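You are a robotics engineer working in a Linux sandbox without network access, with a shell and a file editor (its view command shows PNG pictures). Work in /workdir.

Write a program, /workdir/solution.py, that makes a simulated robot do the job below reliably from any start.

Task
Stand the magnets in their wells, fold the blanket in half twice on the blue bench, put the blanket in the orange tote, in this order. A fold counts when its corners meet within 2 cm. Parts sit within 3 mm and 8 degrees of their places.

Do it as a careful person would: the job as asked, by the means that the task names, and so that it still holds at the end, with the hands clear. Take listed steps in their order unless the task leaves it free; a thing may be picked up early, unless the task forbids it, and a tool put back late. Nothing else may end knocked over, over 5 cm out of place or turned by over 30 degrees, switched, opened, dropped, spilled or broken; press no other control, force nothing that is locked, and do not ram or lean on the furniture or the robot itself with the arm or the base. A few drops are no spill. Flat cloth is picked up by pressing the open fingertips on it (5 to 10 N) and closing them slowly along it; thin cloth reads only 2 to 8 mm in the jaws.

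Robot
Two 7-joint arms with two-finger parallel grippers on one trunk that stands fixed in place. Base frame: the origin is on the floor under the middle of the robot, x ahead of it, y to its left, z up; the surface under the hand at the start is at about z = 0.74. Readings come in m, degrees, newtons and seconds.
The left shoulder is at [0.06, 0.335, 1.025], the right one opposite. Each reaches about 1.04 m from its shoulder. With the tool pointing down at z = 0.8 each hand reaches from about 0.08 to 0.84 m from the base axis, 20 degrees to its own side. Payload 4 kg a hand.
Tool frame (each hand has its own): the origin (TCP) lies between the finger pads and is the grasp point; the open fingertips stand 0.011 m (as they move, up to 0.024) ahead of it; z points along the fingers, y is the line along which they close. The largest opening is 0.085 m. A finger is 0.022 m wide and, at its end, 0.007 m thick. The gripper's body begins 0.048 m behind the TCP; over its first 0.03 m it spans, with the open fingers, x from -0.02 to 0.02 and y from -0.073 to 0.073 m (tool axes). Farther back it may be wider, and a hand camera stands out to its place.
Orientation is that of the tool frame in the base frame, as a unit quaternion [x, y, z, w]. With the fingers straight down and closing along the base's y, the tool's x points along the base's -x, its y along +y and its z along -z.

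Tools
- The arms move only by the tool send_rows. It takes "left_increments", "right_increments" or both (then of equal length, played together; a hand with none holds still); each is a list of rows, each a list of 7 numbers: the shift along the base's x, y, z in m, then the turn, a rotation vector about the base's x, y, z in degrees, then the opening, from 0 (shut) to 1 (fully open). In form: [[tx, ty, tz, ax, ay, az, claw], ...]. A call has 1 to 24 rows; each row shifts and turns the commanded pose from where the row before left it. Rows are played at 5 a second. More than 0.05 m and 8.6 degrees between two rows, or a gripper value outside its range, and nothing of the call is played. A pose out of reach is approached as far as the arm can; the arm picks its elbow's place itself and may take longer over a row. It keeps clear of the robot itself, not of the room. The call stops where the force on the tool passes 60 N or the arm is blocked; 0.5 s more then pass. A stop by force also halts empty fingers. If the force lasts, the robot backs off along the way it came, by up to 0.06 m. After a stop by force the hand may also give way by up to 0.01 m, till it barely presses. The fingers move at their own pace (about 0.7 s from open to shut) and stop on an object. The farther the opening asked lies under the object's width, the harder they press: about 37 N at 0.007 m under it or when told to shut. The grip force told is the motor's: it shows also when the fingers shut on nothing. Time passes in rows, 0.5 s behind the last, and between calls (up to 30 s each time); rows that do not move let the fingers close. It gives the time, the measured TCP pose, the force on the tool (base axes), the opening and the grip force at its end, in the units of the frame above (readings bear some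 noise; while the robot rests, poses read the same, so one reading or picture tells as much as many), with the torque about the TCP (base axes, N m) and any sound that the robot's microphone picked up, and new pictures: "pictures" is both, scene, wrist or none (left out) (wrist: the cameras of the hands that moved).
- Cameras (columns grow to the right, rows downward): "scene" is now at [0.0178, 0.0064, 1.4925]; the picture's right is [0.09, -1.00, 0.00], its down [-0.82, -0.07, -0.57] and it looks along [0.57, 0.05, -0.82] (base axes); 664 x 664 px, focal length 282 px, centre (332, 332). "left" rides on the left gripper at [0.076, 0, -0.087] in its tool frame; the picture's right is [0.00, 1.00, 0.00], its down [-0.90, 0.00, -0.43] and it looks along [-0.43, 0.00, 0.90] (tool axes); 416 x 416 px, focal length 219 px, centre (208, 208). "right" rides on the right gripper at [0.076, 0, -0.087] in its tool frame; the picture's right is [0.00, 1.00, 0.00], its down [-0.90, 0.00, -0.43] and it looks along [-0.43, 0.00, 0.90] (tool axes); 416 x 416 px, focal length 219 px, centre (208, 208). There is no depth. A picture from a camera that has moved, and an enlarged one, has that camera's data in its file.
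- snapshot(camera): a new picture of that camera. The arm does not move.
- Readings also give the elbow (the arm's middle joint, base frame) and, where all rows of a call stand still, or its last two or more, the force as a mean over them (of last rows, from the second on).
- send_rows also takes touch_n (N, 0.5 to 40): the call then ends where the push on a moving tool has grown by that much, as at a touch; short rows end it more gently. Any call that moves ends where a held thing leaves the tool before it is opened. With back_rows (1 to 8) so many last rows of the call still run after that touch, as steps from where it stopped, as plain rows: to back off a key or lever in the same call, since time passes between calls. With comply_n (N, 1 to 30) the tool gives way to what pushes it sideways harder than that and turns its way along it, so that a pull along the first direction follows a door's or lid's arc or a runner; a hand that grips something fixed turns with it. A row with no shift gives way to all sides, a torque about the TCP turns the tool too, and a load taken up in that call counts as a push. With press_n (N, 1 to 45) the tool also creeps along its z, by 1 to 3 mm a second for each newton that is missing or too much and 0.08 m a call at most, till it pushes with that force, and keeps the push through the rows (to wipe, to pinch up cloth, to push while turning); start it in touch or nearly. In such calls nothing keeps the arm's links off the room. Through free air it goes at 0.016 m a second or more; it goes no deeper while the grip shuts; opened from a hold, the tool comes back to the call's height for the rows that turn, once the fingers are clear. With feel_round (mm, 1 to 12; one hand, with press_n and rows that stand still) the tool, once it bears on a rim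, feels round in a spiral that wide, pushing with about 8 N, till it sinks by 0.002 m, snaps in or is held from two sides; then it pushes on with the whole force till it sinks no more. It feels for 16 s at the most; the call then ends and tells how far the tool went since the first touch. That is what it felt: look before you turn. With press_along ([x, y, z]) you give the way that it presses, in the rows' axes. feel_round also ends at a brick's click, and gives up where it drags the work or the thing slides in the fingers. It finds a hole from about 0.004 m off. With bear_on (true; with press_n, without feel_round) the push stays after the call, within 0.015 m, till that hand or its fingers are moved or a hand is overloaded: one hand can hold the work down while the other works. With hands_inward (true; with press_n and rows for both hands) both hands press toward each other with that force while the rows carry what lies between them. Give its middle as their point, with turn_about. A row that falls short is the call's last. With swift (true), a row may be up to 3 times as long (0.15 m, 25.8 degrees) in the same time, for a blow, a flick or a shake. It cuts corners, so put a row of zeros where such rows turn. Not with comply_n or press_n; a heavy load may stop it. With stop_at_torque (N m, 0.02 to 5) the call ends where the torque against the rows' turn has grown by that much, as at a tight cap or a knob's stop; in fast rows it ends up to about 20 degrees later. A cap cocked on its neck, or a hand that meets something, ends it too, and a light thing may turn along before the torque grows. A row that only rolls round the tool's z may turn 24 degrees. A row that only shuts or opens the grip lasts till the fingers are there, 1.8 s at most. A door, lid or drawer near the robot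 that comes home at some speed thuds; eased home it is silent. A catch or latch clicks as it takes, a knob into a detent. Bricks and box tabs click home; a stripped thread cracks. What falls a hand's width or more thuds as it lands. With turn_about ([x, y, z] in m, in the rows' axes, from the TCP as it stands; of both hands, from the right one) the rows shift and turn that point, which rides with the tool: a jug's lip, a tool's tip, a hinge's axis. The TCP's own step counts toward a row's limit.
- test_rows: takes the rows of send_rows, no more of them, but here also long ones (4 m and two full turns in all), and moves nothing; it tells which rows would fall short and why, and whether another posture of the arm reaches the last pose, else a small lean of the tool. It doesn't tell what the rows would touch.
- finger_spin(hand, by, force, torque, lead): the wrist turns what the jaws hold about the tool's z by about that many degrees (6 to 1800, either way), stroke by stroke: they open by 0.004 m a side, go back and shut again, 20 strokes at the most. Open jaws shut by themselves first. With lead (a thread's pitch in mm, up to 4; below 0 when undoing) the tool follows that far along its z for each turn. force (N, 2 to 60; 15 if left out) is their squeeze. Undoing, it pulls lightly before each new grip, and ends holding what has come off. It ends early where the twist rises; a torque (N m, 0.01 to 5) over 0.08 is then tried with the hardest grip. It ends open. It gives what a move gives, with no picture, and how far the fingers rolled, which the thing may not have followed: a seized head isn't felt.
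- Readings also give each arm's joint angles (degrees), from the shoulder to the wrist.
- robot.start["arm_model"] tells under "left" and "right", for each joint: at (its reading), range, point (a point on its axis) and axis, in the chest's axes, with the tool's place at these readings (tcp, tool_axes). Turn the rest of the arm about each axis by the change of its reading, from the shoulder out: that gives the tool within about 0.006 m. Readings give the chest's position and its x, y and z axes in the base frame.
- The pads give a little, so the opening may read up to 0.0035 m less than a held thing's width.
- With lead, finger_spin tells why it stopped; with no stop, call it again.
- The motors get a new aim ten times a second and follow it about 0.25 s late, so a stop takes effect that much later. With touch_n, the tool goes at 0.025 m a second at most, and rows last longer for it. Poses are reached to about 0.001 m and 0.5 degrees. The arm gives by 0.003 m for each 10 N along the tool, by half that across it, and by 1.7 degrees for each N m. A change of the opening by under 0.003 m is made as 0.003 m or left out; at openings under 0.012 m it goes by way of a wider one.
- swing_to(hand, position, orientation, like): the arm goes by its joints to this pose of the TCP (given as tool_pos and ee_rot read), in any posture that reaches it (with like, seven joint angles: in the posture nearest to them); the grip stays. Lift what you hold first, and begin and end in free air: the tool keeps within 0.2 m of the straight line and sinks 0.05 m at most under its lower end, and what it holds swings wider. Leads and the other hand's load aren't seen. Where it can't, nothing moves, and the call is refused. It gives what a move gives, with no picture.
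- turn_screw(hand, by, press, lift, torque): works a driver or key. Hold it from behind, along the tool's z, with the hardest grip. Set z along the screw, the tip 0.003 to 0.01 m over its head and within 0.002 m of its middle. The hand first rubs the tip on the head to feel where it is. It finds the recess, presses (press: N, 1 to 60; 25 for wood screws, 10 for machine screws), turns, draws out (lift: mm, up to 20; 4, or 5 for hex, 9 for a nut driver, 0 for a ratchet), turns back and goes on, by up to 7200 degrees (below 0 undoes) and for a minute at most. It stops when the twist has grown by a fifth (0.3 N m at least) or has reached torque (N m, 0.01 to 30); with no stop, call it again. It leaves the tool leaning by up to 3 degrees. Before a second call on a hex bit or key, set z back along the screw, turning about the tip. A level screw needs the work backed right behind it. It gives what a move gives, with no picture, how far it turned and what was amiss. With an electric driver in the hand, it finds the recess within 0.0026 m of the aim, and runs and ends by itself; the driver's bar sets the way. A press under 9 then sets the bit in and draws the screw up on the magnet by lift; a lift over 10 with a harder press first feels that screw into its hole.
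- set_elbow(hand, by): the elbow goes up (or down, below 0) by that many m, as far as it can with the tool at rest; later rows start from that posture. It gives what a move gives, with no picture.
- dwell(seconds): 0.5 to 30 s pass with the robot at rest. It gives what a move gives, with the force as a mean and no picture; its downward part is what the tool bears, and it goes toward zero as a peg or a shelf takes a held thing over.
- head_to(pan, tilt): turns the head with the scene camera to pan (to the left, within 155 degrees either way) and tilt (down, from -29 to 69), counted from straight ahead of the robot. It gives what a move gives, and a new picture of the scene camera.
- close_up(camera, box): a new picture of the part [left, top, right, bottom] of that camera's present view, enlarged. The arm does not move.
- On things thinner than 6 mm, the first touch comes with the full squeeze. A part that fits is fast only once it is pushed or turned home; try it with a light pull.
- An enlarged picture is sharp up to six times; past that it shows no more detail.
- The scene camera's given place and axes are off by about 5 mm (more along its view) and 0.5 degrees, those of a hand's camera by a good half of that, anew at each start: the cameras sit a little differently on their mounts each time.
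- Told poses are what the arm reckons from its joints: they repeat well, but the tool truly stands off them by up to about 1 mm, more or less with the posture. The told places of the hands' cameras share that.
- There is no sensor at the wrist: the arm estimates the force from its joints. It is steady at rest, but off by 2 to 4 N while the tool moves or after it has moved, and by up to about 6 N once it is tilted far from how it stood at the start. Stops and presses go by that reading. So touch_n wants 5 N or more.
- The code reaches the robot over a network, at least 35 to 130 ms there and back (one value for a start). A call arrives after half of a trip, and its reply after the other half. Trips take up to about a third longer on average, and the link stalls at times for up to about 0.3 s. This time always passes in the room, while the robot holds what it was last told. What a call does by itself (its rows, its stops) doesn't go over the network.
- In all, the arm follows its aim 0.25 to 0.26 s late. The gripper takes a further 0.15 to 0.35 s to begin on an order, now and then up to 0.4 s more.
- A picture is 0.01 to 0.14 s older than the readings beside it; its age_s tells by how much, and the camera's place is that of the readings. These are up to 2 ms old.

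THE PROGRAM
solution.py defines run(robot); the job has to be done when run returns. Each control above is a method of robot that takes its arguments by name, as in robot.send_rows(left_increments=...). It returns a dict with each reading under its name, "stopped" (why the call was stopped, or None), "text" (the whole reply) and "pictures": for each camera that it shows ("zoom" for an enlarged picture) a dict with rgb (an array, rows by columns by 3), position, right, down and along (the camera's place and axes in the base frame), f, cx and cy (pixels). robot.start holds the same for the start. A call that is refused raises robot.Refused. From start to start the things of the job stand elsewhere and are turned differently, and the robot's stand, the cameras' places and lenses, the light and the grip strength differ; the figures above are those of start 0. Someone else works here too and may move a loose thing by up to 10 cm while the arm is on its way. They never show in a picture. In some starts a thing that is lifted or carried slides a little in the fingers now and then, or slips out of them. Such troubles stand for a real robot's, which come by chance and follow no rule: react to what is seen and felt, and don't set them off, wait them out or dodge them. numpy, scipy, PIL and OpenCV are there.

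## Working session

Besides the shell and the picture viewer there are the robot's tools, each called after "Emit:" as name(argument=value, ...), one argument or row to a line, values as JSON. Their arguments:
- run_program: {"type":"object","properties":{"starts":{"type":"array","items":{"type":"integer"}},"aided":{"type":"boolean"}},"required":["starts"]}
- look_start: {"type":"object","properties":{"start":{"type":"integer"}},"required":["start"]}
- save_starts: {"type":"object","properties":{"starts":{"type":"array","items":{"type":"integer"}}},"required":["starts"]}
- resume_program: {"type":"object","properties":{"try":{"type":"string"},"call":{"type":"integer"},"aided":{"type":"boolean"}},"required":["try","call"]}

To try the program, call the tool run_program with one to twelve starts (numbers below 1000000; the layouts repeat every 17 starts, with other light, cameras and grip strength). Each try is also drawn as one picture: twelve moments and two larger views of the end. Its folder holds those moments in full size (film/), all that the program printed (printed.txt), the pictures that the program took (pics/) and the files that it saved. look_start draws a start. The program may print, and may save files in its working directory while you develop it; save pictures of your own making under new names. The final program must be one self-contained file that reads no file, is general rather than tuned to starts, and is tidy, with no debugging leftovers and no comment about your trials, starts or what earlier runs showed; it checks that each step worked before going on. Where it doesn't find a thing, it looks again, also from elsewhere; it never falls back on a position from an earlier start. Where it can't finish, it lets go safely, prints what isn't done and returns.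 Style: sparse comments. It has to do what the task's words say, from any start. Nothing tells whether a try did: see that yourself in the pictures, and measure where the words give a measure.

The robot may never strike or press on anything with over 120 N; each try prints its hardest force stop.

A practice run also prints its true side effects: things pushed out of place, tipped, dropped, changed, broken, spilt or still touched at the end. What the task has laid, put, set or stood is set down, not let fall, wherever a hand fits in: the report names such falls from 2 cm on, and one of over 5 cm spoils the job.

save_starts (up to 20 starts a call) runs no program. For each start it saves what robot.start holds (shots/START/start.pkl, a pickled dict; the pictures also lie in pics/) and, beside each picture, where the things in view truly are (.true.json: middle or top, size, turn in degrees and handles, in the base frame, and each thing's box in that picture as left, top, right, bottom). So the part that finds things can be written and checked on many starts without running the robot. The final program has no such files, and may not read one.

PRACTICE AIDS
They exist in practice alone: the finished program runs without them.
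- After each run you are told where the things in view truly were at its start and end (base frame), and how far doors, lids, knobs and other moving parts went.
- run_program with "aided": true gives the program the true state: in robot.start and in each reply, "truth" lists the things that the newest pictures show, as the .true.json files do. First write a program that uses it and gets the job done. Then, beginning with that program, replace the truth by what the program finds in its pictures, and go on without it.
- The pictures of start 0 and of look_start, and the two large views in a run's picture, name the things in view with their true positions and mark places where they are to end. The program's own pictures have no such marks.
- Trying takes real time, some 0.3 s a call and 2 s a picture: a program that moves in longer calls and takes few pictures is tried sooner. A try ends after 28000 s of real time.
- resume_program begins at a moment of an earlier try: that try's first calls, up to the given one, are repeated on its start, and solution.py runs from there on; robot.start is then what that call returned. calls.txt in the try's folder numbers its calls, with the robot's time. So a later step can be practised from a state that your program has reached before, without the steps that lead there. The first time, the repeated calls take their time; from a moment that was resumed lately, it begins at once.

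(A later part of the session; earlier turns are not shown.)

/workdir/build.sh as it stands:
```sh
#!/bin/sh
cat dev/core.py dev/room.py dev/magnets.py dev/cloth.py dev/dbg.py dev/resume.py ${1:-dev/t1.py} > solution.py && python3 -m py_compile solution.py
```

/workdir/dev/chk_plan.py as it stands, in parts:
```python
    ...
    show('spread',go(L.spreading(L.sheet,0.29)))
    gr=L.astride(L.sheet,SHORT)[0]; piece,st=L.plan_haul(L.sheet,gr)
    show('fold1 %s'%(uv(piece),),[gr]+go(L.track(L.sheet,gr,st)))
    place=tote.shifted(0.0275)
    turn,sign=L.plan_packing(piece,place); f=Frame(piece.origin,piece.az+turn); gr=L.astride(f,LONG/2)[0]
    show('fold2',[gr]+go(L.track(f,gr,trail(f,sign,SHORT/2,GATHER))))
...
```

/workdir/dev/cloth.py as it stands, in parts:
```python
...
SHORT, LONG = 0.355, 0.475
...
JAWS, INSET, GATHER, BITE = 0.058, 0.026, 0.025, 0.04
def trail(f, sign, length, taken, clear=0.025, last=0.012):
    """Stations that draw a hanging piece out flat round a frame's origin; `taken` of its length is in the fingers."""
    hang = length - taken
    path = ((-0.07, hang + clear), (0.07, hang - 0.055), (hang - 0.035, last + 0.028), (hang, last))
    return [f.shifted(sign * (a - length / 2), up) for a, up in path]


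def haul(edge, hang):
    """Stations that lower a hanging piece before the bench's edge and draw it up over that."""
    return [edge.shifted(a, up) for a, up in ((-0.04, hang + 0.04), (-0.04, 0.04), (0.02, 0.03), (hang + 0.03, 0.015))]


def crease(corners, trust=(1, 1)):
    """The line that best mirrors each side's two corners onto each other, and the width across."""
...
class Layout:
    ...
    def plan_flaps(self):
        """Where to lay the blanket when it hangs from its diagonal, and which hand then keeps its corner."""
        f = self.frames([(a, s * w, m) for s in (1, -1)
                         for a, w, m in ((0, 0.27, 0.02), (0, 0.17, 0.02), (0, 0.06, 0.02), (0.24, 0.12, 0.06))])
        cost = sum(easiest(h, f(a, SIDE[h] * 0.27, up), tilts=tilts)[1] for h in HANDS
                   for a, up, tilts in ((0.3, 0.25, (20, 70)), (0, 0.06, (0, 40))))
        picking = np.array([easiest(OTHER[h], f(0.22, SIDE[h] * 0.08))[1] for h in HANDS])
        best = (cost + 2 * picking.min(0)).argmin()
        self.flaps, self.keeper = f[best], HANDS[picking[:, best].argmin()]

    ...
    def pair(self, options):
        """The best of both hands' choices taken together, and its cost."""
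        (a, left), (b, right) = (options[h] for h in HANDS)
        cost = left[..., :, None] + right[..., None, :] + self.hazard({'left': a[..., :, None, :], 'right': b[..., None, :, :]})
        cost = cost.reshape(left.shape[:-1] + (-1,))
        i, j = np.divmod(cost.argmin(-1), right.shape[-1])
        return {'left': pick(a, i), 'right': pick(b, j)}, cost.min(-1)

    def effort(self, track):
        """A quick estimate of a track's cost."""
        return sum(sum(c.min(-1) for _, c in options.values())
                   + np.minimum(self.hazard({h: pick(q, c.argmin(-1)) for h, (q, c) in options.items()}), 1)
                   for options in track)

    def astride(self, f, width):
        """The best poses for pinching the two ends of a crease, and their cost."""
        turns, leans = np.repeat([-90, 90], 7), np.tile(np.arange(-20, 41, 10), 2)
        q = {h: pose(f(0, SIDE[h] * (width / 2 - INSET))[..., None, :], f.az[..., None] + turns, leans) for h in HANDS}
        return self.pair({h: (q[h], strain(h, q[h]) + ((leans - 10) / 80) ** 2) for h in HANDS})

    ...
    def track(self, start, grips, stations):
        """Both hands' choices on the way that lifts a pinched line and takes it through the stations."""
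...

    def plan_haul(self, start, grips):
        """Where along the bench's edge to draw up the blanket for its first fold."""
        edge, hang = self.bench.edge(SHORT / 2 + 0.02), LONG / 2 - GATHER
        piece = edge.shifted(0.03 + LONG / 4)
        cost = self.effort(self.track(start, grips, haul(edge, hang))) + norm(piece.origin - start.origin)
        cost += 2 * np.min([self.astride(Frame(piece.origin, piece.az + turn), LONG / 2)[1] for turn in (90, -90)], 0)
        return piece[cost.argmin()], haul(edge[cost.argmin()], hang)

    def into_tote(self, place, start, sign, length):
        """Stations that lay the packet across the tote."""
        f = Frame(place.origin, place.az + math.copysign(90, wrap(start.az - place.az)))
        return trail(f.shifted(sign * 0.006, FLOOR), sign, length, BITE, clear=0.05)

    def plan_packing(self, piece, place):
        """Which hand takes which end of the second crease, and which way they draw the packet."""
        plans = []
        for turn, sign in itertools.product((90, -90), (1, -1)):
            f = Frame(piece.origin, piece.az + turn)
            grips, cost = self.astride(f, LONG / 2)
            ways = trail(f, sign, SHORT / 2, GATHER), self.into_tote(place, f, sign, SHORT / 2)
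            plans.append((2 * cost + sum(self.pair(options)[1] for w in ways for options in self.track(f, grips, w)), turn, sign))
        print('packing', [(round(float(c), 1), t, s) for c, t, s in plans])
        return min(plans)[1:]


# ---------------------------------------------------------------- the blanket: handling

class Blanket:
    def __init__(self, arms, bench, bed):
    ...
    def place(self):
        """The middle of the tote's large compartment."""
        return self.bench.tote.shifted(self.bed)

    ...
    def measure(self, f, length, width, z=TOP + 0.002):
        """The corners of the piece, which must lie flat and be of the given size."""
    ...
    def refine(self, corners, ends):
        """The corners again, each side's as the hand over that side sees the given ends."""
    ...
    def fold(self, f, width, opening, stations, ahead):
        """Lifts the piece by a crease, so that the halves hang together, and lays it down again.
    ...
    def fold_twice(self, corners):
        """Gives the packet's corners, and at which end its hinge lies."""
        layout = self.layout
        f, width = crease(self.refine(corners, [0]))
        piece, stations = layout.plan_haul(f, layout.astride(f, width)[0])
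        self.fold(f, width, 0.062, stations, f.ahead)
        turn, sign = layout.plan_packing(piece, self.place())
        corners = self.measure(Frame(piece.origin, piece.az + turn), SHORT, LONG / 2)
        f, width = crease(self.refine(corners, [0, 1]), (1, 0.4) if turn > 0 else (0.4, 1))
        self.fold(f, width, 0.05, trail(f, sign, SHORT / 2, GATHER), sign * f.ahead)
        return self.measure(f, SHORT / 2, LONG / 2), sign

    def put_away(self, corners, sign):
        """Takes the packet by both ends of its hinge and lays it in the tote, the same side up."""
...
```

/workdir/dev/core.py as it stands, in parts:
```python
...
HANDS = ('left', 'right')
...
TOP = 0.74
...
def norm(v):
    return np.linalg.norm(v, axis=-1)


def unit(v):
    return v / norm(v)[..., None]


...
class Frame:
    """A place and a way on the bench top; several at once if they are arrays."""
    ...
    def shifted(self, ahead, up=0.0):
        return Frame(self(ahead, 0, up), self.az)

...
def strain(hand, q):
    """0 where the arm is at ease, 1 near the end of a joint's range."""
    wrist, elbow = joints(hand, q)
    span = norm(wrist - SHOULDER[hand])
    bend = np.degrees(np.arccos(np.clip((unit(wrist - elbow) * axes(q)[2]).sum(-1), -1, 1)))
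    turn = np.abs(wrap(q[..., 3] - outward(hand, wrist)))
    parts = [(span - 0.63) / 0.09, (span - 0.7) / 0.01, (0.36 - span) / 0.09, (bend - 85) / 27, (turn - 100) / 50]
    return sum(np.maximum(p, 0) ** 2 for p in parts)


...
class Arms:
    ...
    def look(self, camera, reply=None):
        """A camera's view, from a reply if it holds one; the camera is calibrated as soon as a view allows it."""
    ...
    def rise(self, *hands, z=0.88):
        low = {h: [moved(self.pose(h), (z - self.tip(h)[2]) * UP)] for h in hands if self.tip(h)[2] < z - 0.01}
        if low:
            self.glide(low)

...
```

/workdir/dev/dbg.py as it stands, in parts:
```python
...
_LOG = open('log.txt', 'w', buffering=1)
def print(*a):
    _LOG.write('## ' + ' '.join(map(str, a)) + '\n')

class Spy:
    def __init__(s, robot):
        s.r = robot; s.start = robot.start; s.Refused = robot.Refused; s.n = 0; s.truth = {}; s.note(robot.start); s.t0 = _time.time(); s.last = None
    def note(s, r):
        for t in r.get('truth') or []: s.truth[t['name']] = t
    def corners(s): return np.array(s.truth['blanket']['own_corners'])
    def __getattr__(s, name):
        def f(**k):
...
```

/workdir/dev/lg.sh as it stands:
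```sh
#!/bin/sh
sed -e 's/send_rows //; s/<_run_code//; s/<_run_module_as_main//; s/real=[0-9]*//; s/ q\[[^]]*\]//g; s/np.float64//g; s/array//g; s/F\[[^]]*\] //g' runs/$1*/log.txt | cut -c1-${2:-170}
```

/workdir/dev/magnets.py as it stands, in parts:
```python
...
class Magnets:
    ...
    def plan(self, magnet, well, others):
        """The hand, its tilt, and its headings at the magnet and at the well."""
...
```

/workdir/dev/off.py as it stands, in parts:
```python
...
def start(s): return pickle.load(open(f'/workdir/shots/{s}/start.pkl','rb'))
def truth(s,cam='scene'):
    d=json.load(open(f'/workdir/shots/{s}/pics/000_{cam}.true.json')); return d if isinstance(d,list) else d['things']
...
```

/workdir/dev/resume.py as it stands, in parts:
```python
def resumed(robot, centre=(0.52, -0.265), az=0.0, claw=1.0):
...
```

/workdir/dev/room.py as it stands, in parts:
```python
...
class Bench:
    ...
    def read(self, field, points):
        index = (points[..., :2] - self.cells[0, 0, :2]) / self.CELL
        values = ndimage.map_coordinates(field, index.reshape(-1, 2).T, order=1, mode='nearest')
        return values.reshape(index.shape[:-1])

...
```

```bash
cd /workdir && python3 - <<'EOF'
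s=open('dev/cloth.py').read()
s=s.replace("((0, 0.27, 0.02), (0, 0.17, 0.02), (0, 0.06, 0.02), (0.24, 0.12, 0.06))","((0, 0.27, 0.02), (0, 0.17, 0.04), (0, 0.06, 0.04), (0.24, 0.12, 0.06))")
a=s.index("    def plan_haul"); b=s.index("    def into_tote"); s=s[:a]+s[b:]
a=s.index("    def plan_packing"); b=s.index("\n\n# ---------------------------------------------------------------- the blanket: handling")
s=s[:a]+'''    def plan_folds(self, start, place):
        """Where at the bench's edge the first fold is drawn up; the second crease, and the way the packet is drawn."""
        edge, hang = self.bench.edge(SHORT / 2 + 0.02), LONG / 2 - GATHER
        hauling = self.effort(self.track(start, self.astride(start, SHORT)[0], haul(edge, hang))) + norm(edge.origin - start.origin)
        plans = []
        for turn, sign in itertools.product((90, -90), (1, -1)):
            creases = Frame(edge(0.03 + LONG / 4), edge.az + turn)
            cost = hauling + sum(3 * self.astride(creases.shifted(sign * a), LONG / 2)[1] for a in (0, 0.05))
            f = creases[cost.argmin()]
            packing = self.track(f, self.astride(f, LONG / 2)[0], self.into_tote(place, f, sign, SHORT / 2))
            plans.append((cost.min() + sum(self.pair(options)[1] for options in packing), haul(edge[cost.argmin()], hang), f, sign))
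        print('packing', [(round(float(c), 1), float(f.az), s) for c, _, f, s in plans])
        return min(plans, key=lambda plan: plan[0])[1:]
'''+s[b:]
a=s.index("        layout = self.layout\n        f, width = crease(self.refine(corners, [0]))"); b=s.index("        self.fold(f, width, 0.05")
s=s[:a]+'''        f, width = crease(self.refine(corners, [0]))
        stations, second, sign = self.layout.plan_folds(f, self.place())
        self.fold(f, width, 0.062, stations, f.ahead)
        corners = self.measure(second, SHORT, LONG / 2)
        f, width = crease(self.refine(corners, [0, 1]), (1, 0.4) if second.left @ f.ahead < 0 else (0.4, 1))
'''.replace("second.left @ f.ahead","second.left @ self.bench.ahead")+s[b:]
open('dev/cloth.py','w').write(s)
s=open('dev/core.py').read()
s=s.replace("""    parts = [(span - 0.63) / 0.09, (span - 0.7) / 0.01, (0.36 - span) / 0.09, (bend - 85) / 27, (turn - 100) / 50]
""","""    parts = [(span - 0.63) / 0.09, (span - 0.7) / 0.01, (0.36 - span) / 0.09, (0.3 - span) / 0.02,
             (bend - 85) / 27, (turn - 100) / 50]
""")
open('dev/core.py','w').write(s)
s=open('dev/chk_plan.py').read()
s=s.replace("piece,st=L.plan_haul(L.sheet,gr)","place=tote.shifted(0.0275); st,f,sign=L.plan_folds(L.sheet,place); piece=f").replace("    turn,sign=L.plan_packing(piece,place); f=Frame(piece.origin,piece.az+turn); gr=","    gr=")
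open('dev/chk_plan.py','w').write(s)
EOF
python3 dev/chk_plan.py | grep -E -A2 '=====|packing|fold2|tote' | grep -v -E '^--|spread' | cut -c1-170
```

```text
===== 0 axis [0.04 0.31] flaps (array([-0.14,  0.42]), -7.5) right sheet (array([0.07, 0.34]), -7.5) 0.4s
       l 0.67(-10,80,0) 0.62(-12,55,0) 0.42(-85,40,0) 0.39(-88,40,0)
packing [(47.1, 90.0, 1), (22.8, 90.0, -1), (5.0, -90.0, 1), (6.4, -90.0, -1)]
   fold1 (array([-0.06,  0.32]), -90.0) clr [0.15 0.15 0.15 0.15 0.15 0.12 0.15 0.15]
       l 0.64(84,10,0) 0.65(84,10,0) 0.66(86,10,0) 0.54(90,10,0) 0.43(96,10,0) 0.40(95,10,-15) 0.38(95,10,0) 0.60(93,10,0)
   fold2 clr [0.06 0.06 0.05 0.04 0.05 0.06 0.06 0.06]
       l 0.55(13,10,0) 0.57(12,10,0) 0.59(10,10,0) 0.58(-5,10,15) 0.58(-3,10,0) 0.56(11,10,0) 0.56(16,10,0) 0.57(19,10,0)
       r 0.57(-70,40,0) 0.52(-68,40,-15) 0.56(-69,40,-15) 0.64(-66,30,-15) 0.62(-66,30,-30) 0.53(-68,40,-15) 0.55(-69,40,0) 0.51(-68,40,0)
   tote clr [0.06 0.06 0.06 0.06 0.05 0.05 0.05 0.05]
       l 0.56(18,10,0) 0.59(19,10,0) 0.61(12,10,15) 0.63(25,20,0) 0.64(20,20,15) 0.68(32,20,15) 0.65(28,20,30) 0.66(31,20,30)
       r 0.53(-68,40,0) 0.53(-67,40,0) 0.54(-65,40,0) 0.49(-64,50,0) 0.49(-53,40,0) 0.41(-46,40,15) 0.39(-31,30,0) 0.37(-26,30,0)
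===== 2 axis [0.04 0.27] flaps (array([-0.17,  0.42]), 0.0) right sheet (array([0.07, 0.34]), -7.5) 0.3s
       l 0.67(7,80,0) 0.63(-17,55,0) 0.41(-68,30,0) 0.42(-93,40,0)
packing [(133.9, 90.0, 1), (58.9, 90.0, -1), (4.5, -90.0, 1), (7.0, -90.0, -1)]
   fold1 (array([-0.06,  0.32]), -90.0) clr [0.13 0.16 0.16 0.13 0.13 0.11 0.13 0.13]
       l 0.64(84,20,0) 0.64(85,20,0) 0.64(86,20,0) 0.53(91,20,0) 0.42(97,20,0) 0.40(96,20,-15) 0.38(96,20,0) 0.60(94,20,0)
   fold2 clr [0.05 0.05 0.05 0.05 0.05 0.05 0.05 0.06]
       l 0.54(8,10,0) 0.56(7,10,0) 0.58(-3,10,15) 0.59(-1,10,0) 0.53(-9,20,0) 0.56(6,10,0) 0.55(11,10,0) 0.56(15,10,0)
       r 0.62(-71,40,0) 0.57(-70,40,-15) 0.63(-66,30,-15) 0.61(-66,30,-30) 0.67(-68,30,-30) 0.58(-70,40,-15) 0.59(-71,40,0) 0.56(-69,40,0)
   tote clr [0.06 0.06 0.06 0.06 0.06 0.05 0.05 0.05]
       l 0.55(13,10,0) 0.57(14,10,0) 0.63(15,10,0) 0.62(20,20,0) 0.66(23,20,0) 0.65(28,20,15) 0.66(30,20,15) 0.64(27,20,30)
       r 0.57(-70,40,0) 0.51(-67,40,-15) 0.53(-65,40,-15) 0.53(-66,50,0) 0.50(-60,50,0) 0.45(-51,40,15) 0.42(-48,40,15) 0.39(-33,30,0)
===== 3 axis [0.04 0.27] flaps (array([-0.14,  0.42]), -7.5) right sheet (array([0.07, 0.33]), -7.5) 0.3s
       l 0.67(-4,80,0) 0.62(-5,55,0) 0.41(-7,15,0) 0.37(-26,15,0)
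packing [(20.5, 90.0, 1), (9.7, 90.0, -1), (5.9, -90.0, 1), (7.6, -90.0, -1)]
   fold1 (array([-0.06,  0.32]), -90.0) clr [0.12 0.12 0.15 0.12 0.12 0.12 0.12 0.12]
       l 0.65(89,10,0) 0.66(90,10,0) 0.58(92,10,15) 0.55(97,10,0) 0.44(105,10,0) 0.33(105,10,0) 0.39(103,10,0) 0.60(98,10,0)
   fold2 clr [0.06 0.05 0.06 0.05 0.06 0.06 0.06 0.06]
       l 0.56(18,10,0) 0.58(17,10,0) 0.60(15,10,0) 0.53(10,20,0) 0.58(2,10,0) 0.57(16,10,0) 0.58(21,10,0) 0.59(24,10,0)
       r 0.53(-68,40,0) 0.54(-68,40,0) 0.52(-67,40,-15) 0.58(-69,40,-15) 0.57(-69,40,-30) 0.53(-73,50,0) 0.50(-67,40,0) 0.47(-65,40,0)
   tote clr [0.06 0.06 0.06 0.06 0.05 0.05 0.05 0.05]
       l 0.58(23,10,0) 0.61(23,10,0) 0.66(24,10,0) 0.66(29,20,0) 0.66(25,20,15) 0.66(30,20,30) 0.67(32,20,30) 0.69(35,20,30)
       r 0.48(-66,40,0) 0.48(-65,40,0) 0.50(-63,40,0) 0.45(-61,50,0) 0.46(-48,40,0) 0.39(-29,30,0) 0.36(-24,30,0) 0.35(-19,30,0)
===== 4 axis [-0.07  0.51] flaps (array([0.07, 0.18]), 67.5) left sheet (array([0.09, 0.37]), 75.0) 0.3s
       l 0.67(25,75,0) 0.65(37,65,0) 0.66(67,60,0) 0.68(68,55,0)
packing [(20.4, 45.0, 1), (13.5, 45.0, -1), (675.9, -135.0, 1), (840.3, -135.0, -1)]
   fold1 (array([-0.06,  0.32]), 90.0) clr [0.13 0.16 0.16 0.16 0.18 0.16 0.16 0.12]
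       l 0.65(-11,30,0) 0.60(-17,40,0) 0.62(-34,40,0) 0.64(-75,40,0) 0.61(-104,30,-15) 0.63(-103,30,0) 0.62(-103,30,-15) 0.67(-93,10,-45)
   fold2 clr [0.07 0.07 0.07 0.07 0.07 0.07 0.07 0.07]
       l 0.57(17,30,0) 0.58(16,30,0) 0.60(14,30,0) 0.59(8,30,0) 0.57(1,30,0) 0.57(15,30,0) 0.58(20,30,0) 0.59(23,30,0)
       r 0.57(-31,-10,0) 0.59(-32,-10,0) 0.63(-34,-10,0) 0.62(-32,-10,-15) 0.64(-37,-10,-15) 0.59(-33,-10,0) 0.56(-29,-10,0) 0.54(-26,-10,0)
   tote clr [0.07 0.07 0.06 0.1  0.06 0.04 0.09 0.08]
       l 0.59(22,30,0) 0.60(22,30,0) 0.65(23,30,0) 0.62(22,40,15) 0.66(25,40,15) 0.68(31,40,30) 0.68(29,40,45) 0.70(32,40,45)
       r 0.54(-27,-10,0) 0.56(-26,-10,0) 0.60(-24,-10,0) 0.62(-18,-10,0) 0.63(-13,-10,0) 0.53(10,0,-15) 0.58(4,-10,0) 0.58(7,-10,0)
===== 5 axis [0.12 0.33] flaps (array([-0.06,  0.42]), -7.5) right sheet (array([0.07, 0.33]), -7.5) 0.3s
       l 0.66(4,75,0) 0.61(5,50,0) 0.37(8,15,0) 0.36(8,10,0)
packing [(6.6, 90.0, 1), (2.9, 90.0, -1), (9.3, -90.0, 1), (10.1, -90.0, -1)]
   fold1 (array([-0.06,  0.32]), 90.0) clr [0.14 0.14 0.14 0.14 0.14 0.12 0.11 0.14]
       l 0.61(-91,10,0) 0.62(-90,10,0) 0.63(-88,10,0) 0.51(-83,10,0) 0.40(-74,10,0) 0.36(-78,10,15) 0.35(-68,0,0) 0.55(-82,10,0)
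   fold2 clr [0.06 0.06 0.06 0.05 0.06 0.06 0.06 0.06]
       l 0.32(63,40,0) 0.37(67,40,-15) 0.33(60,40,0) 0.33(60,40,-15) 0.31(9,20,15) 0.36(66,40,-15) 0.40(69,40,-15) 0.43(70,40,-15)
       r 0.62(-38,10,0) 0.64(-39,10,0) 0.63(-34,10,-15) 0.63(-43,20,-15) 0.64(-38,10,-30) 0.65(-40,10,0) 0.61(-36,10,0) 0.59(-34,10,0)
   tote clr [0.06 0.06 0.06 0.06 0.06 0.06 0.06 0.06]
       l 0.36(66,40,0) 0.37(66,40,0) 0.43(65,40,0) 0.48(64,40,0) 0.53(62,40,0) 0.57(66,40,15) 0.60(67,40,15) 0.63(68,40,15)
       r 0.59(-35,10,0) 0.61(-34,10,0) 0.65(-32,10,0) 0.65(-26,10,0) 0.63(-13,10,-15) 0.59(-8,10,0) 0.58(-5,10,0) 0.58(-1,10,0)
===== 1 axis [0.16 0.33] flaps (array([-0.02,  0.42]), -7.5) right sheet (array([0.09, 0.33]), -7.5) 0.3s
       l 0.64(5,70,0) 0.58(6,50,0) 0.35(71,25,0) 0.36(9,5,0)
packing [(8.4, 90.0, 1), (3.6, 90.0, -1), (8.1, -90.0, 1), (10.4, -90.0, -1)]
   fold1 (array([-0.06,  0.32]), 90.0) clr [0.14 0.14 0.14 0.14 0.14 0.11 0.12 0.14]
       l 0.58(-90,10,0) 0.59(-90,10,0) 0.59(-88,10,0) 0.48(-82,10,0) 0.37(-71,10,0) 0.33(-66,0,15) 0.37(-78,10,15) 0.50(-81,10,0)
   fold2 clr [0.05 0.05 0.05 0.05 0.06 0.05 0.05 0.05]
       l 0.31(63,30,0) 0.38(68,30,-15) 0.35(60,30,0) 0.35(61,30,-15) 0.33(8,10,15) 0.37(67,30,-15) 0.41(70,30,-15) 0.44(71,30,-15)
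       r 0.63(-38,0,0) 0.65(-38,0,0) 0.64(-34,0,-15) 0.68(-39,0,-15) 0.65(-37,0,-30) 0.66(-39,0,0) 0.62(-36,0,0) 0.59(-33,0,0)
   tote clr [0.07 0.07 0.07 0.05 0.05 0.05 0.05 0.05]
       l 0.36(67,30,0) 0.38(66,30,0) 0.41(72,40,0) 0.49(64,30,0) 0.54(62,30,0) 0.57(65,30,15) 0.59(67,30,15) 0.62(68,30,15)
       r 0.65(-31,-10,0) 0.62(-24,-10,-15) 0.65(-31,0,0) 0.63(-18,0,-15) 0.64(-13,0,-15) 0.60(-8,0,0) 0.59(-4,0,0) 0.58(-1,0,0)
===== 7 axis [0.15 0.48] flaps (array([-0.02,  0.42]), 0.0) left sheet (array([0.07, 0.43]), 7.5) 0.3s
       l 0.63(8,65,0) 0.58(36,50,0) 0.36(88,40,0) 0.36(97,45,0)
packing [(26.9, 90.0, 1), (7.5, 90.0, -1), (76.3, -90.0, 1), (173.9, -90.0, -1)]
   fold1 (array([-0.06,  0.43]), 90.0) clr [0.14 0.14 0.14 0.14 0.14 0.11 0.12 0.14]
       l 0.53(-64,10,0) 0.54(-64,10,0) 0.57(-63,10,0) 0.48(-60,10,0) 0.40(-52,10,0) 0.34(-61,10,15) 0.36(-51,0,0) 0.52(-71,10,0)
   fold2 clr [0.07 0.07 0.07 0.05 0.05 0.07 0.07 0.07]
       l 0.40(69,30,0) 0.40(68,30,0) 0.39(74,40,0) 0.37(63,30,0) 0.36(63,30,-15) 0.39(68,30,0) 0.42(70,30,0) 0.46(72,30,0)
       r 0.63(-28,-10,0) 0.65(-29,-10,0) 0.64(-34,0,0) 0.63(-32,0,-15) 0.65(-37,0,-15) 0.65(-30,-10,0) 0.62(-26,-10,0) 0.60(-23,-10,0)
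   tote clr [0.07 0.07 0.06 0.05 0.07 0.05 0.08 0.07]
       l 0.44(71,30,0) 0.47(71,30,0) 0.54(71,30,0) 0.56(68,30,15) 0.57(65,30,30) 0.69(65,20,30) 0.66(69,30,45) 0.69(66,20,45)
       r 0.61(-24,-10,0) 0.62(-23,-10,0) 0.63(-11,-10,-15) 0.61(-11,0,0) 0.63(-2,0,0) 0.61(11,0,0) 0.61(14,0,0) 0.61(17,0,0)
===== 9 axis [0.21 0.51] flaps (array([0.03, 0.42]), 7.5) left sheet (array([0.09, 0.45]), 7.5) 0.3s
       l 0.63(12,60,0) 0.57(42,50,0) 0.38(95,40,0) 0.38(100,40,0)
packing [(63.7, 90.0, 1), (14.1, 90.0, -1), (115.9, -90.0, 1), (241.0, -90.0, -1)]
   fold1 (array([-0.06,  0.45]), 90.0) clr [0.11 0.11 0.11 0.11 0.11 0.08 0.09 0.11]
       l 0.54(-54,0,0) 0.56(-53,0,0) 0.58(-52,0,0) 0.50(-45,0,0) 0.42(-32,0,0) 0.36(-27,-10,0) 0.34(-41,0,0) 0.51(-60,0,0)
   fold2 clr [0.07 0.07 0.07 0.07 0.07 0.07 0.07 0.07]
       l 0.41(77,30,0) 0.41(77,30,0) 0.43(76,30,0) 0.38(73,30,0) 0.37(74,30,-15) 0.40(76,30,0) 0.44(78,30,0) 0.47(79,30,0)
       r 0.57(-28,-10,0) 0.59(-29,-10,0) 0.63(-31,-10,0) 0.62(-29,-10,-15) 0.64(-34,-10,-15) 0.59(-30,-10,0) 0.56(-25,-10,0) 0.54(-22,-10,0)
   tote clr [0.07 0.06 0.07 0.05 0.07 0.05 0.06 0.06]
       l 0.46(78,30,0) 0.48(78,30,0) 0.48(75,30,15) 0.60(69,20,15) 0.61(66,20,30) 0.66(69,20,45) 0.69(70,20,45) 0.72(71,20,45)
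       r 0.55(-23,-10,0) 0.56(-22,-10,0) 0.60(-18,-10,0) 0.60(1,-10,-15) 0.64(10,-10,-15) 0.62(15,-10,0) 0.63(18,-10,0) 0.64(21,-10,0)
===== 14 axis [0.04 0.31] flaps (array([-0.12,  0.42]), -7.5) right sheet (array([0.06, 0.36]), 0.0) 0.3s
       l 0.66(4,75,0) 0.62(5,50,0) 0.38(7,15,0) 0.36(8,10,0)
packing [(8.8, 90.0, 1), (4.7, 90.0, -1), (7.3, -90.0, 1), (9.6, -90.0, -1)]
   fold1 (array([-0.06,  0.32]), 90.0) clr [0.19 0.19 0.19 0.19 0.19 0.16 0.19 0.19]
       l 0.62(-91,10,0) 0.63(-91,10,0) 0.64(-90,10,0) 0.53(-89,10,0) 0.43(-86,10,0) 0.40(-87,10,15) 0.38(-86,10,0) 0.60(-88,10,0)
   fold2 clr [0.05 0.05 0.05 0.05 0.05 0.05 0.05 0.05]
       l 0.30(50,40,0) 0.35(56,40,-15) 0.36(54,40,-15) 0.34(29,30,0) 0.31(16,30,0) 0.34(55,40,-15) 0.38(59,40,-15) 0.41(61,40,-15)
       r 0.65(-42,20,0) 0.61(-37,20,-15) 0.65(-39,20,-15) 0.64(-38,20,-30) 0.67(-42,20,-30) 0.62(-38,20,-15) 0.63(-40,20,0) 0.61(-38,20,0)
   tote clr [0.05 0.05 0.05 0.05 0.05 0.05 0.05 0.05]
       l 0.34(55,40,0) 0.41(60,40,-15) 0.41(55,40,0) 0.46(55,40,0) 0.51(54,40,0) 0.61(62,40,0) 0.64(63,40,0) 0.61(62,40,15)
       r 0.62(-39,20,0) 0.63(-38,20,0) 0.62(-29,20,-15) 0.63(-24,20,-15) 0.63(-18,20,-15) 0.59(-13,20,0) 0.64(-9,10,0) 0.57(-6,20,0)
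===== 15 axis [0.07 0.33] flaps (array([-0.12,  0.42]), -7.5) right sheet (array([0.06, 0.4 ]), 0.0) 0.3s
       l 0.66(5,75,0) 0.62(5,50,0) 0.38(8,15,0) 0.37(8,10,0)
packing [(5.5, 90.0, 1), (2.9, 90.0, -1), (10.0, -90.0, 1), (13.7, -90.0, -1)]
   fold1 (array([-0.06,  0.32]), 90.0) clr [0.16 0.19 0.19 0.16 0.16 0.11 0.16 0.16]
       l 0.62(-90,10,0) 0.63(-90,10,0) 0.64(-89,10,0) 0.54(-84,10,0) 0.43(-77,10,0) 0.35(-67,0,0) 0.38(-79,10,0) 0.60(-83,10,0)
   fold2 clr [0.05 0.05 0.05 0.05 0.05 0.05 0.05 0.05]
       l 0.34(55,40,0) 0.39(60,40,-15) 0.36(52,40,0) 0.35(52,40,-15) 0.32(26,30,0) 0.38(59,40,-15) 0.42(62,40,-15) 0.45(64,40,-15)
       r 0.62(-39,20,0) 0.63(-39,20,0) 0.62(-35,20,-15) 0.66(-40,20,-15) 0.64(-39,20,-30) 0.64(-40,20,0) 0.60(-37,20,0) 0.58(-34,20,0)
   tote clr [0.06 0.06 0.06 0.06 0.06 0.06 0.06 0.06]
       l 0.38(59,40,0) 0.40(59,40,0) 0.42(64,50,0) 0.47(62,50,0) 0.52(61,50,0) 0.59(61,40,15) 0.62(63,40,15) 0.65(64,40,15)
       r 0.63(-32,10,0) 0.65(-31,10,0) 0.63(-32,20,0) 0.64(-26,20,0) 0.65(-21,20,0) 0.64(-7,10,0) 0.63(-4,10,0) 0.63(-1,10,0)
```

```bash
cd /workdir && python3 - <<'EOF'
s=open('dev/cloth.py').read()
s=s.replace("""        self.fold(f, width, 0.05, trail(f, sign, SHORT / 2, GATHER), sign * f.ahead)
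        return self.measure(f, SHORT / 2, LONG / 2), sign""","""        packet = f.shifted(sign * 0.04)
        self.fold(f, width, 0.05, trail(packet, sign, SHORT / 2, GATHER), sign * f.ahead)
        return self.measure(packet, SHORT / 2, LONG / 2), sign""")
open('dev/cloth.py','w').write(s)
s=open('dev/dbg.py').read()
s=s.replace("""    _LOG.write('## ' + ' '.join(map(str, a)) + '\\n')
""","""    _LOG.write('## ' + ' '.join(map(str, a)) + '\\n')
    if a[0] in ('size', 'follow', 'pinch', 'stretch') and _SPY and 'blanket' in _SPY[0].truth:
        c = _SPY[0].corners(); d = [int(1000 * norm(c[i] - c[j])) for i, j in ((0, 1), (1, 2), (2, 3), (3, 0), (0, 2), (1, 3))]
        rel = np.round(1000 * (c - c.mean(0))).astype(int).tolist() if max(d) < 80 else np.round(1000 * (c - [0, 0, TOP])).astype(int).tolist()
        _LOG.write(f'##      TRUE {d} {rel} top {_SPY[0].truth["blanket"]["top_z"]}\\n')
_SPY = []
""").replace("        s.r = robot;","        _SPY.append(s); s.r = robot;")
open('dev/dbg.py','w').write(s)
EOF
cat > dev/t20.py <<'EOF'

def run(robot):
    robot = Spy(robot)
    try:
        arms, bench = resumed(robot, claw=1.0)
        b = Blanket(arms, bench, 0.0275)
        arms.rise(*HANDS)
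        corners = b.measure(Frame(np.array([0.56, 0.08, TOP]), 0.0), LONG, SHORT)
        corners[:, 1] = corners[:, 0] + LONG * unit(corners[:, 1] - corners[:, 0])
        b.put_away(*b.fold_twice(corners))
    except Exception:
        print(_tb.format_exc())
        arms.look('scene')
EOF
./build.sh dev/t20.py
```

```text
(no output)
```

Emit:
resume_program(
  try="024_start1",
  call=92,
  aided=true,
)

```text
start 1: the program ran to its end; ended at 404 s after 38 calls; force stops 0; side effects: none; picture: runs/048_start1/film.png
truly, at the start (base frame, m): magnet middle [0.575, -0.422, 0.757], turned 58.0 degrees; magnet middle [0.352, -0.42, 0.757], turned 84.0 degrees; magnet middle [0.464, -0.437, 0.757], turned -59.0 degrees; magnet middle [0.646, -0.451, 0.757], turned -143.0 degrees; magnet middle [0.78, -0.303, 0.757], turned -150.0 degrees; blanket middle [0.621, 0.149, 0.76], its own corners [[0.463, 0.176, 0.741], [0.582, 0.106, 0.741], [0.682, 0.225, 0.746], [0.626, 0.102, 0.741]], 23% lying open; blue bench top [0.625, 0.234, 0.74], turned 90.0 degrees; orange tote top [0.548, -0.265, 0.744], turned -90.0 degrees; spool washer middle [0.56, -0.585, 0.745], turned -90.0 degrees; small wire spool middle [0.45, -0.628, 0.769], turned -90.0 degrees; tote middle [0.52, -0.265, 0.756], turned -90.0 degrees; brake disc middle [0.56, -0.66, 0.745], turned -90.0 degrees; brake spring middle [0.61, -0.725, 0.75], turned -90.0 degrees; wing nut middle [0.61, -0.795, 0.75], turned -90.0 degrees
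truly, at the end (base frame, m): magnet middle [0.575, -0.422, 0.757], turned 58.0 degrees; magnet middle [0.352, -0.42, 0.757], turned 84.0 degrees; magnet middle [0.464, -0.437, 0.757], turned -59.0 degrees; magnet middle [0.646, -0.451, 0.757], turned -143.0 degrees; magnet middle [0.78, -0.303, 0.757], turned -150.0 degrees; blanket middle [0.551, -0.256, 0.749], its own corners [[0.441, -0.168, 0.745], [0.456, -0.187, 0.749], [0.416, -0.197, 0.745], [0.437, -0.168, 0.746]], 26% lying open; blue bench top [0.625, 0.234, 0.74], turned 90.0 degrees; orange tote top [0.548, -0.265, 0.744], turned -90.0 degrees; tote middle [0.52, -0.265, 0.756], turned -90.0 degrees; firebrick liner middle [0.64, 0.526, 0.803], turned -90.0 degrees; firebrick liner middle [0.64, 0.474, 0.803], turned -90.0 degrees; flue top middle [0.5, 0.497, 0.75], turned -90.0 degrees; liner comb middle [0.64, 0.5, 0.752], turned -90.0 degrees; fire grate middle [0.38, 0.5, 0.752], turned 0.0 degrees; burner foot plate middle [0.525, 0.675, 0.746], turned -90.0 degrees; spool washer middle [0.56, -0.585, 0.745], turned -90.0 degrees
```

```bash
cd /workdir && sh dev/lg.sh 048 220 | grep -v '^     c '; ls runs/048*/pics | grep png | tr '\n' ' '
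```

```text
[1] reach<view_at<inspect t=286.5  right+left | l [0.4876 0.1163 1.0539] gap 0.0853 g0.0 | r [ 0.559  -0.3207  1.06  ] gap 0.0853 g0.0
## shift left None [1.0316 1.     0.9927]
## size [ -7.6665 -10.1725] [-8.8737 -4.8277] [1.4545 1.2954 1.0012 1.6748] [ 0.7902  0.2475  0.3231  0.2313  0.8044 -0.0983  0.34   -0.1184]
##      TRUE [346, 465, 349, 472, 588, 579] [[335, -123, 1], [327, 223, 1], [792, 247, 1], [807, -102, 1]] top 0.753
[2] reach<hover<refine t=290.4  right+left | l [0.555  0.2127 0.9446] gap 0.0853 g0.1 | r [ 0.5665 -0.0826  0.945 ] gap 0.0853 g0.1
## shift left [ 0.0013  0.0018 -0.0031] [1.0316 1.     0.9927]
## shift right [ 0.0008  0.0031 -0.0036] [0.9987 1.     0.9868]
## refine 0 [-1.8]
## refine 1 [8.0]
## packing [(8.3, 90.0, 1), (3.6, 90.0, -1), (8.1, -90.0, 1), (10.3, -90.0, -1)]
[3] pinch<fold<fold_twice t=293.1   | l [0.5505 0.2132 0.7433] gap 0.0626 g0.0 | r [ 0.5649 -0.0822  0.7432] gap 0.0619 g0.2
[4] pinch<fold<fold_twice t=299.7   | l [0.5533 0.2132 0.7432] gap 0.0105 g0.9 | r [ 0.5659 -0.0815  0.7434] gap 0.0105 g0.9
[5] grip<pinch<fold t=305.2   | l [0.5524 0.2134 0.7429] gap 0.0031 g7.6 | r [ 0.5664 -0.0818  0.7433] gap 0.0031 g7.4
[6] grip<pinch<fold t=306.8   | l [0.5523 0.2133 0.7434] gap 0.0119 g0.1 | r [ 0.5664 -0.0818  0.7439] gap 0.0122 g0.0
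[7] grip<pinch<fold t=312.3   | l [0.5525 0.2132 0.7432] gap 0.0031 g3.4 | r [ 0.5667 -0.0816  0.7438] gap 0.0027 g30.3
[8] grip<pinch<fold t=313.5   | l [0.5524 0.2133 0.7434] gap 0.0122 g0.1
[9] grip<pinch<fold t=319.0   | l [0.5527 0.2133 0.7432] gap 0.0027 g8.1
[10] grip<pinch<fold t=320.2   | l [0.5527 0.2131 0.7437] gap 0.0119 g0.1
[11] grip<pinch<fold t=325.7   | l [0.5531 0.213  0.7434] gap 0.0031 g3.1
[12] pinch<fold<fold_twice t=326.9   | l [0.5507 0.2135 0.7633] gap 0.0031 g3.7 | r [ 0.5652 -0.0823  0.7633] gap 0.0027 g30.4
## pinch [(0.0031, 3.7), (0.0027, 30.4)]
##      TRUE [347, 403, 350, 417, 544, 533] [[366, -122, 1], [359, 225, 1], [762, 251, 1], [783, -99, 1]] top 0.784
[13] follow<fold<fold_twice t=331.3   | l [0.2707 0.2032 0.9926] gap 0.0031 g3.4 | r [ 0.2702 -0.0932  0.9922] gap 0.0027 g30.6
## follow [0.0031, 0.0027]
##      TRUE [346, 36, 349, 39, 361, 337] [[250, -131, 62], [267, 215, 57], [292, 227, 33], [274, -122, 32]] top 1.009
[14] follow<fold<fold_twice t=336.1   | l [0.5526 0.2033 0.7541] gap 0.0031 g3.4 | r [ 0.552  -0.0924  0.7549] gap 0.0027 g30.7
## follow [0.0031, 0.0027]
##      TRUE [348, 25, 357, 14, 360, 345] [[354, -126, 2], [363, 222, 3], [341, 234, 1], [340, -123, 1]] top 0.771
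[15] grip<sweep_off<fold t=337.4   | l [0.5526 0.2036 0.754 ] gap 0.0265 g0.0 | r [ 0.552  -0.0924  0.7551] gap 0.0255 g0.0
[16] sweep_off<fold<fold_twice t=339.8   | l [0.587  0.2036 0.8347] gap 0.0265 g0.0 | r [ 0.5875 -0.0931  0.8353] gap 0.0255 g0.1
[17] reach<view_at<inspect t=343.3  right+left | l [0.3938 0.1008 0.9999] gap 0.0853 g0.1 | r [ 0.559  -0.3202  1.0604] gap 0.0847 g0.0
## size [ 1.7962 -1.4293] [-2.398   2.3967] [1.3405 1.2561 3.246  1.0096] [ 0.3373  0.2325  0.3315 -0.1243  0.5724  0.2286  0.5714 -0.1249]
##      TRUE [348, 26, 356, 14, 360, 344] [[354, -126, 2], [364, 222, 3], [341, 234, 1], [340, -122, 1]] top 0.757
[18] reach<hover<refine t=347.0  right+left | l [0.3605 0.0537 0.874 ] gap 0.0853 g0.0 | r [0.5462 0.0525 0.8735] gap 0.0847 g0.0
## refine 0 [0.1, 1.2]
## refine 1 [1.5, -0.4]
[19] pinch<fold<fold_twice t=348.9   | l [0.3603 0.059  0.7459] gap 0.05 g0.2 | r [0.546  0.0559 0.7456] gap 0.05 g0.3
[20] pinch<fold<fold_twice t=353.2   | l [0.3613 0.0598 0.7456] gap 0.0109 g1.6 | r [0.5473 0.057  0.7437] gap 0.0109 g3.1
[21] grip<pinch<fold t=355.3   | l [0.3614 0.0581 0.7456] gap 0.0044 g30.8 | r [0.5472 0.0587 0.7451] gap 0.0024 g30.4
[22] pinch<fold<fold_twice t=356.5   | l [0.3609 0.0591 0.7659] gap 0.0041 g30.5 | r [0.5461 0.0561 0.7634] gap 0.0024 g30.8
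## pinch [(0.0041, 30.5), (0.0024, 30.8)]
##      TRUE [303, 26, 313, 13, 315, 302] [[353, -99, 3], [374, 204, 3], [351, 216, 1], [340, -97, 1]] top 0.783
[23] follow<fold<fold_twice t=360.2   | l [0.3616 0.1737 0.9177] gap 0.0041 g31.0 | r [0.5475 0.1706 0.9169] gap 0.0024 g30.7
## follow [0.0041, 0.0024]
##      TRUE [27, 33, 2, 8, 8, 34] [[-3, -4, -1], [21, 5, 9], [-10, 0, -3], [-10, -2, -5]] top 0.93
[24] follow<fold<fold_twice t=363.5   | l [ 0.3591 -0.0495  0.7528] gap 0.0044 g30.3 | r [ 0.5443 -0.05    0.7554] gap 0.0024 g31.0
## follow [0.0044, 0.0024]
##      TRUE [27, 32, 3, 15, 18, 31] [[-3, -10, -2], [22, 1, 3], [-10, 7, 0], [-9, 4, -2]] top 0.771
[25] grip<sweep_off<fold t=366.1   | l [ 0.3587 -0.0493  0.7517] gap 0.0265 g0.0 | r [ 0.5434 -0.0497  0.7572] gap 0.0265 g0.0
[26] sweep_off<fold<fold_twice t=368.4   | l [ 0.3587 -0.0844  0.8325] gap 0.0265 g0.0 | r [ 0.5437 -0.0869  0.832 ] gap 0.0265 g0.1
[27] reach<view_at<inspect t=371.4  right+left | l [0.3906 0.0634 0.9466] gap 0.0847 g0.1 | r [ 0.56   -0.3206  1.0602] gap 0.0853 g0.0
## size [4.3787 3.8236] [12.6714  0.5944] [0.9228 3.4396 0.9872 1.3067] [ 0.3529  0.1171  0.3309 -0.0634  0.6014  0.0881  0.5675 -0.0901]
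##      TRUE [27, 31, 3, 15, 18, 31] [[-3, -10, -2], [22, 0, 3], [-9, 7, 0], [-9, 4, -2]] top 0.765
[28] reach<view_at<survey_tote t=374.9  right+left | l [0.526  0.5168 1.0602] gap 0.0847 g0.0 | r [ 0.3915 -0.2844  1.0404] gap 0.0853 g0.0
## tote [ 0.5203 -0.265   0.74  ] -0.05265045166015625 0.34636032581329346 0.22987772524356842 True
[29] reach<put_away t=379.5   | l [ 0.3612 -0.0269  0.7995] gap 0.0847 g0.1 | r [ 0.546  -0.047   0.7995] gap 0.0853 g0.1
[30] pinch<put_away t=381.0   | l [ 0.3579 -0.0489  0.7445] gap 0.0581 g0.1 | r [ 0.5437 -0.0709  0.7441] gap 0.0585 g0.1
[31] pinch<put_away t=384.0   | l [ 0.3627 -0.028   0.7473] gap 0.0105 g1.2 | r [ 0.5471 -0.0469  0.7439] gap 0.0112 g10.2
[32] grip<pinch<put_away t=385.9   | l [ 0.3631 -0.0266  0.7475] gap 0.0041 g31.4 | r [ 0.5472 -0.0461  0.7442] gap 0.0085 g24.9
[33] pinch<put_away t=387.1   | l [ 0.362  -0.0256  0.7669] gap 0.0037 g30.2 | r [ 0.546  -0.0467  0.7628] gap 0.0041 g10.1
## pinch [(0.0037, 30.2), (0.0041, 10.1)]
##      TRUE [22, 34, 12, 15, 12, 31] [[-1, -5, -2], [21, -5, 4], [-13, -1, 1], [-7, 9, -2]] top 0.789
[34] follow<put_away t=390.7   | l [ 0.4547 -0.1128  0.9313] gap 0.0037 g30.5 | r [ 0.6411 -0.1132  0.932 ] gap 0.0041 g10.7
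## follow [0.0037, 0.0041]
##      TRUE [43, 43, 41, 7, 46, 42] [[5, -5, -20], [19, 10, 18], [-22, -5, 18], [-1, -2, -18]] top 0.953
[35] follow<put_away t=393.9   | l [ 0.4547 -0.32    0.7592] gap 0.0037 g31.0 | r [ 0.6411 -0.3198  0.7563] gap 0.0041 g11.1
## follow [0.0037, 0.0041]
##      TRUE [23, 41, 35, 5, 38, 26] [[4, 12, -1], [18, -7, 2], [-22, -17, -2], [-1, 12, 0]] top 0.781
[36] grip<sweep_off<put_away t=395.9   | l [ 0.4548 -0.3199  0.7601] gap 0.0255 g0.0 | r [ 0.6409 -0.3195  0.7566] gap 0.0258 g0.1
[37] sweep_off<put_away t=398.2   | l [ 0.4542 -0.3447  0.8369] gap 0.0255 g0.1 | r [ 0.6407 -0.3446  0.8363] gap 0.0258 g0.1
[38] reach<view_at<inspect t=403.5  right+left | l [0.5257 0.517  1.0591] gap 0.0853 g0.1 | r [ 0.4696 -0.2766  0.9463] gap 0.0853 g0.0
## size [5.164  1.3205] [26.607  10.1557] [0.6842 1.6796 8.6217 0.9707] [ 0.4152 -0.1663  0.4271 -0.3486  0.6793 -0.1637  0.6747 -0.3425]
##      TRUE [24, 41, 35, 4, 38, 27] [[4, 12, -1], [19, -7, 3], [-22, -17, -1], [-1, 12, 0]] top 0.767
121_left.png 121_right.png 122_left.png 122_right.png 124_left.png 124_right.png 141_left.png 141_right.png 143_left.png 143_right.png 153_left.png 153_right.png 154_left.png 154_right.png 165_left.png 165_right.png 
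```

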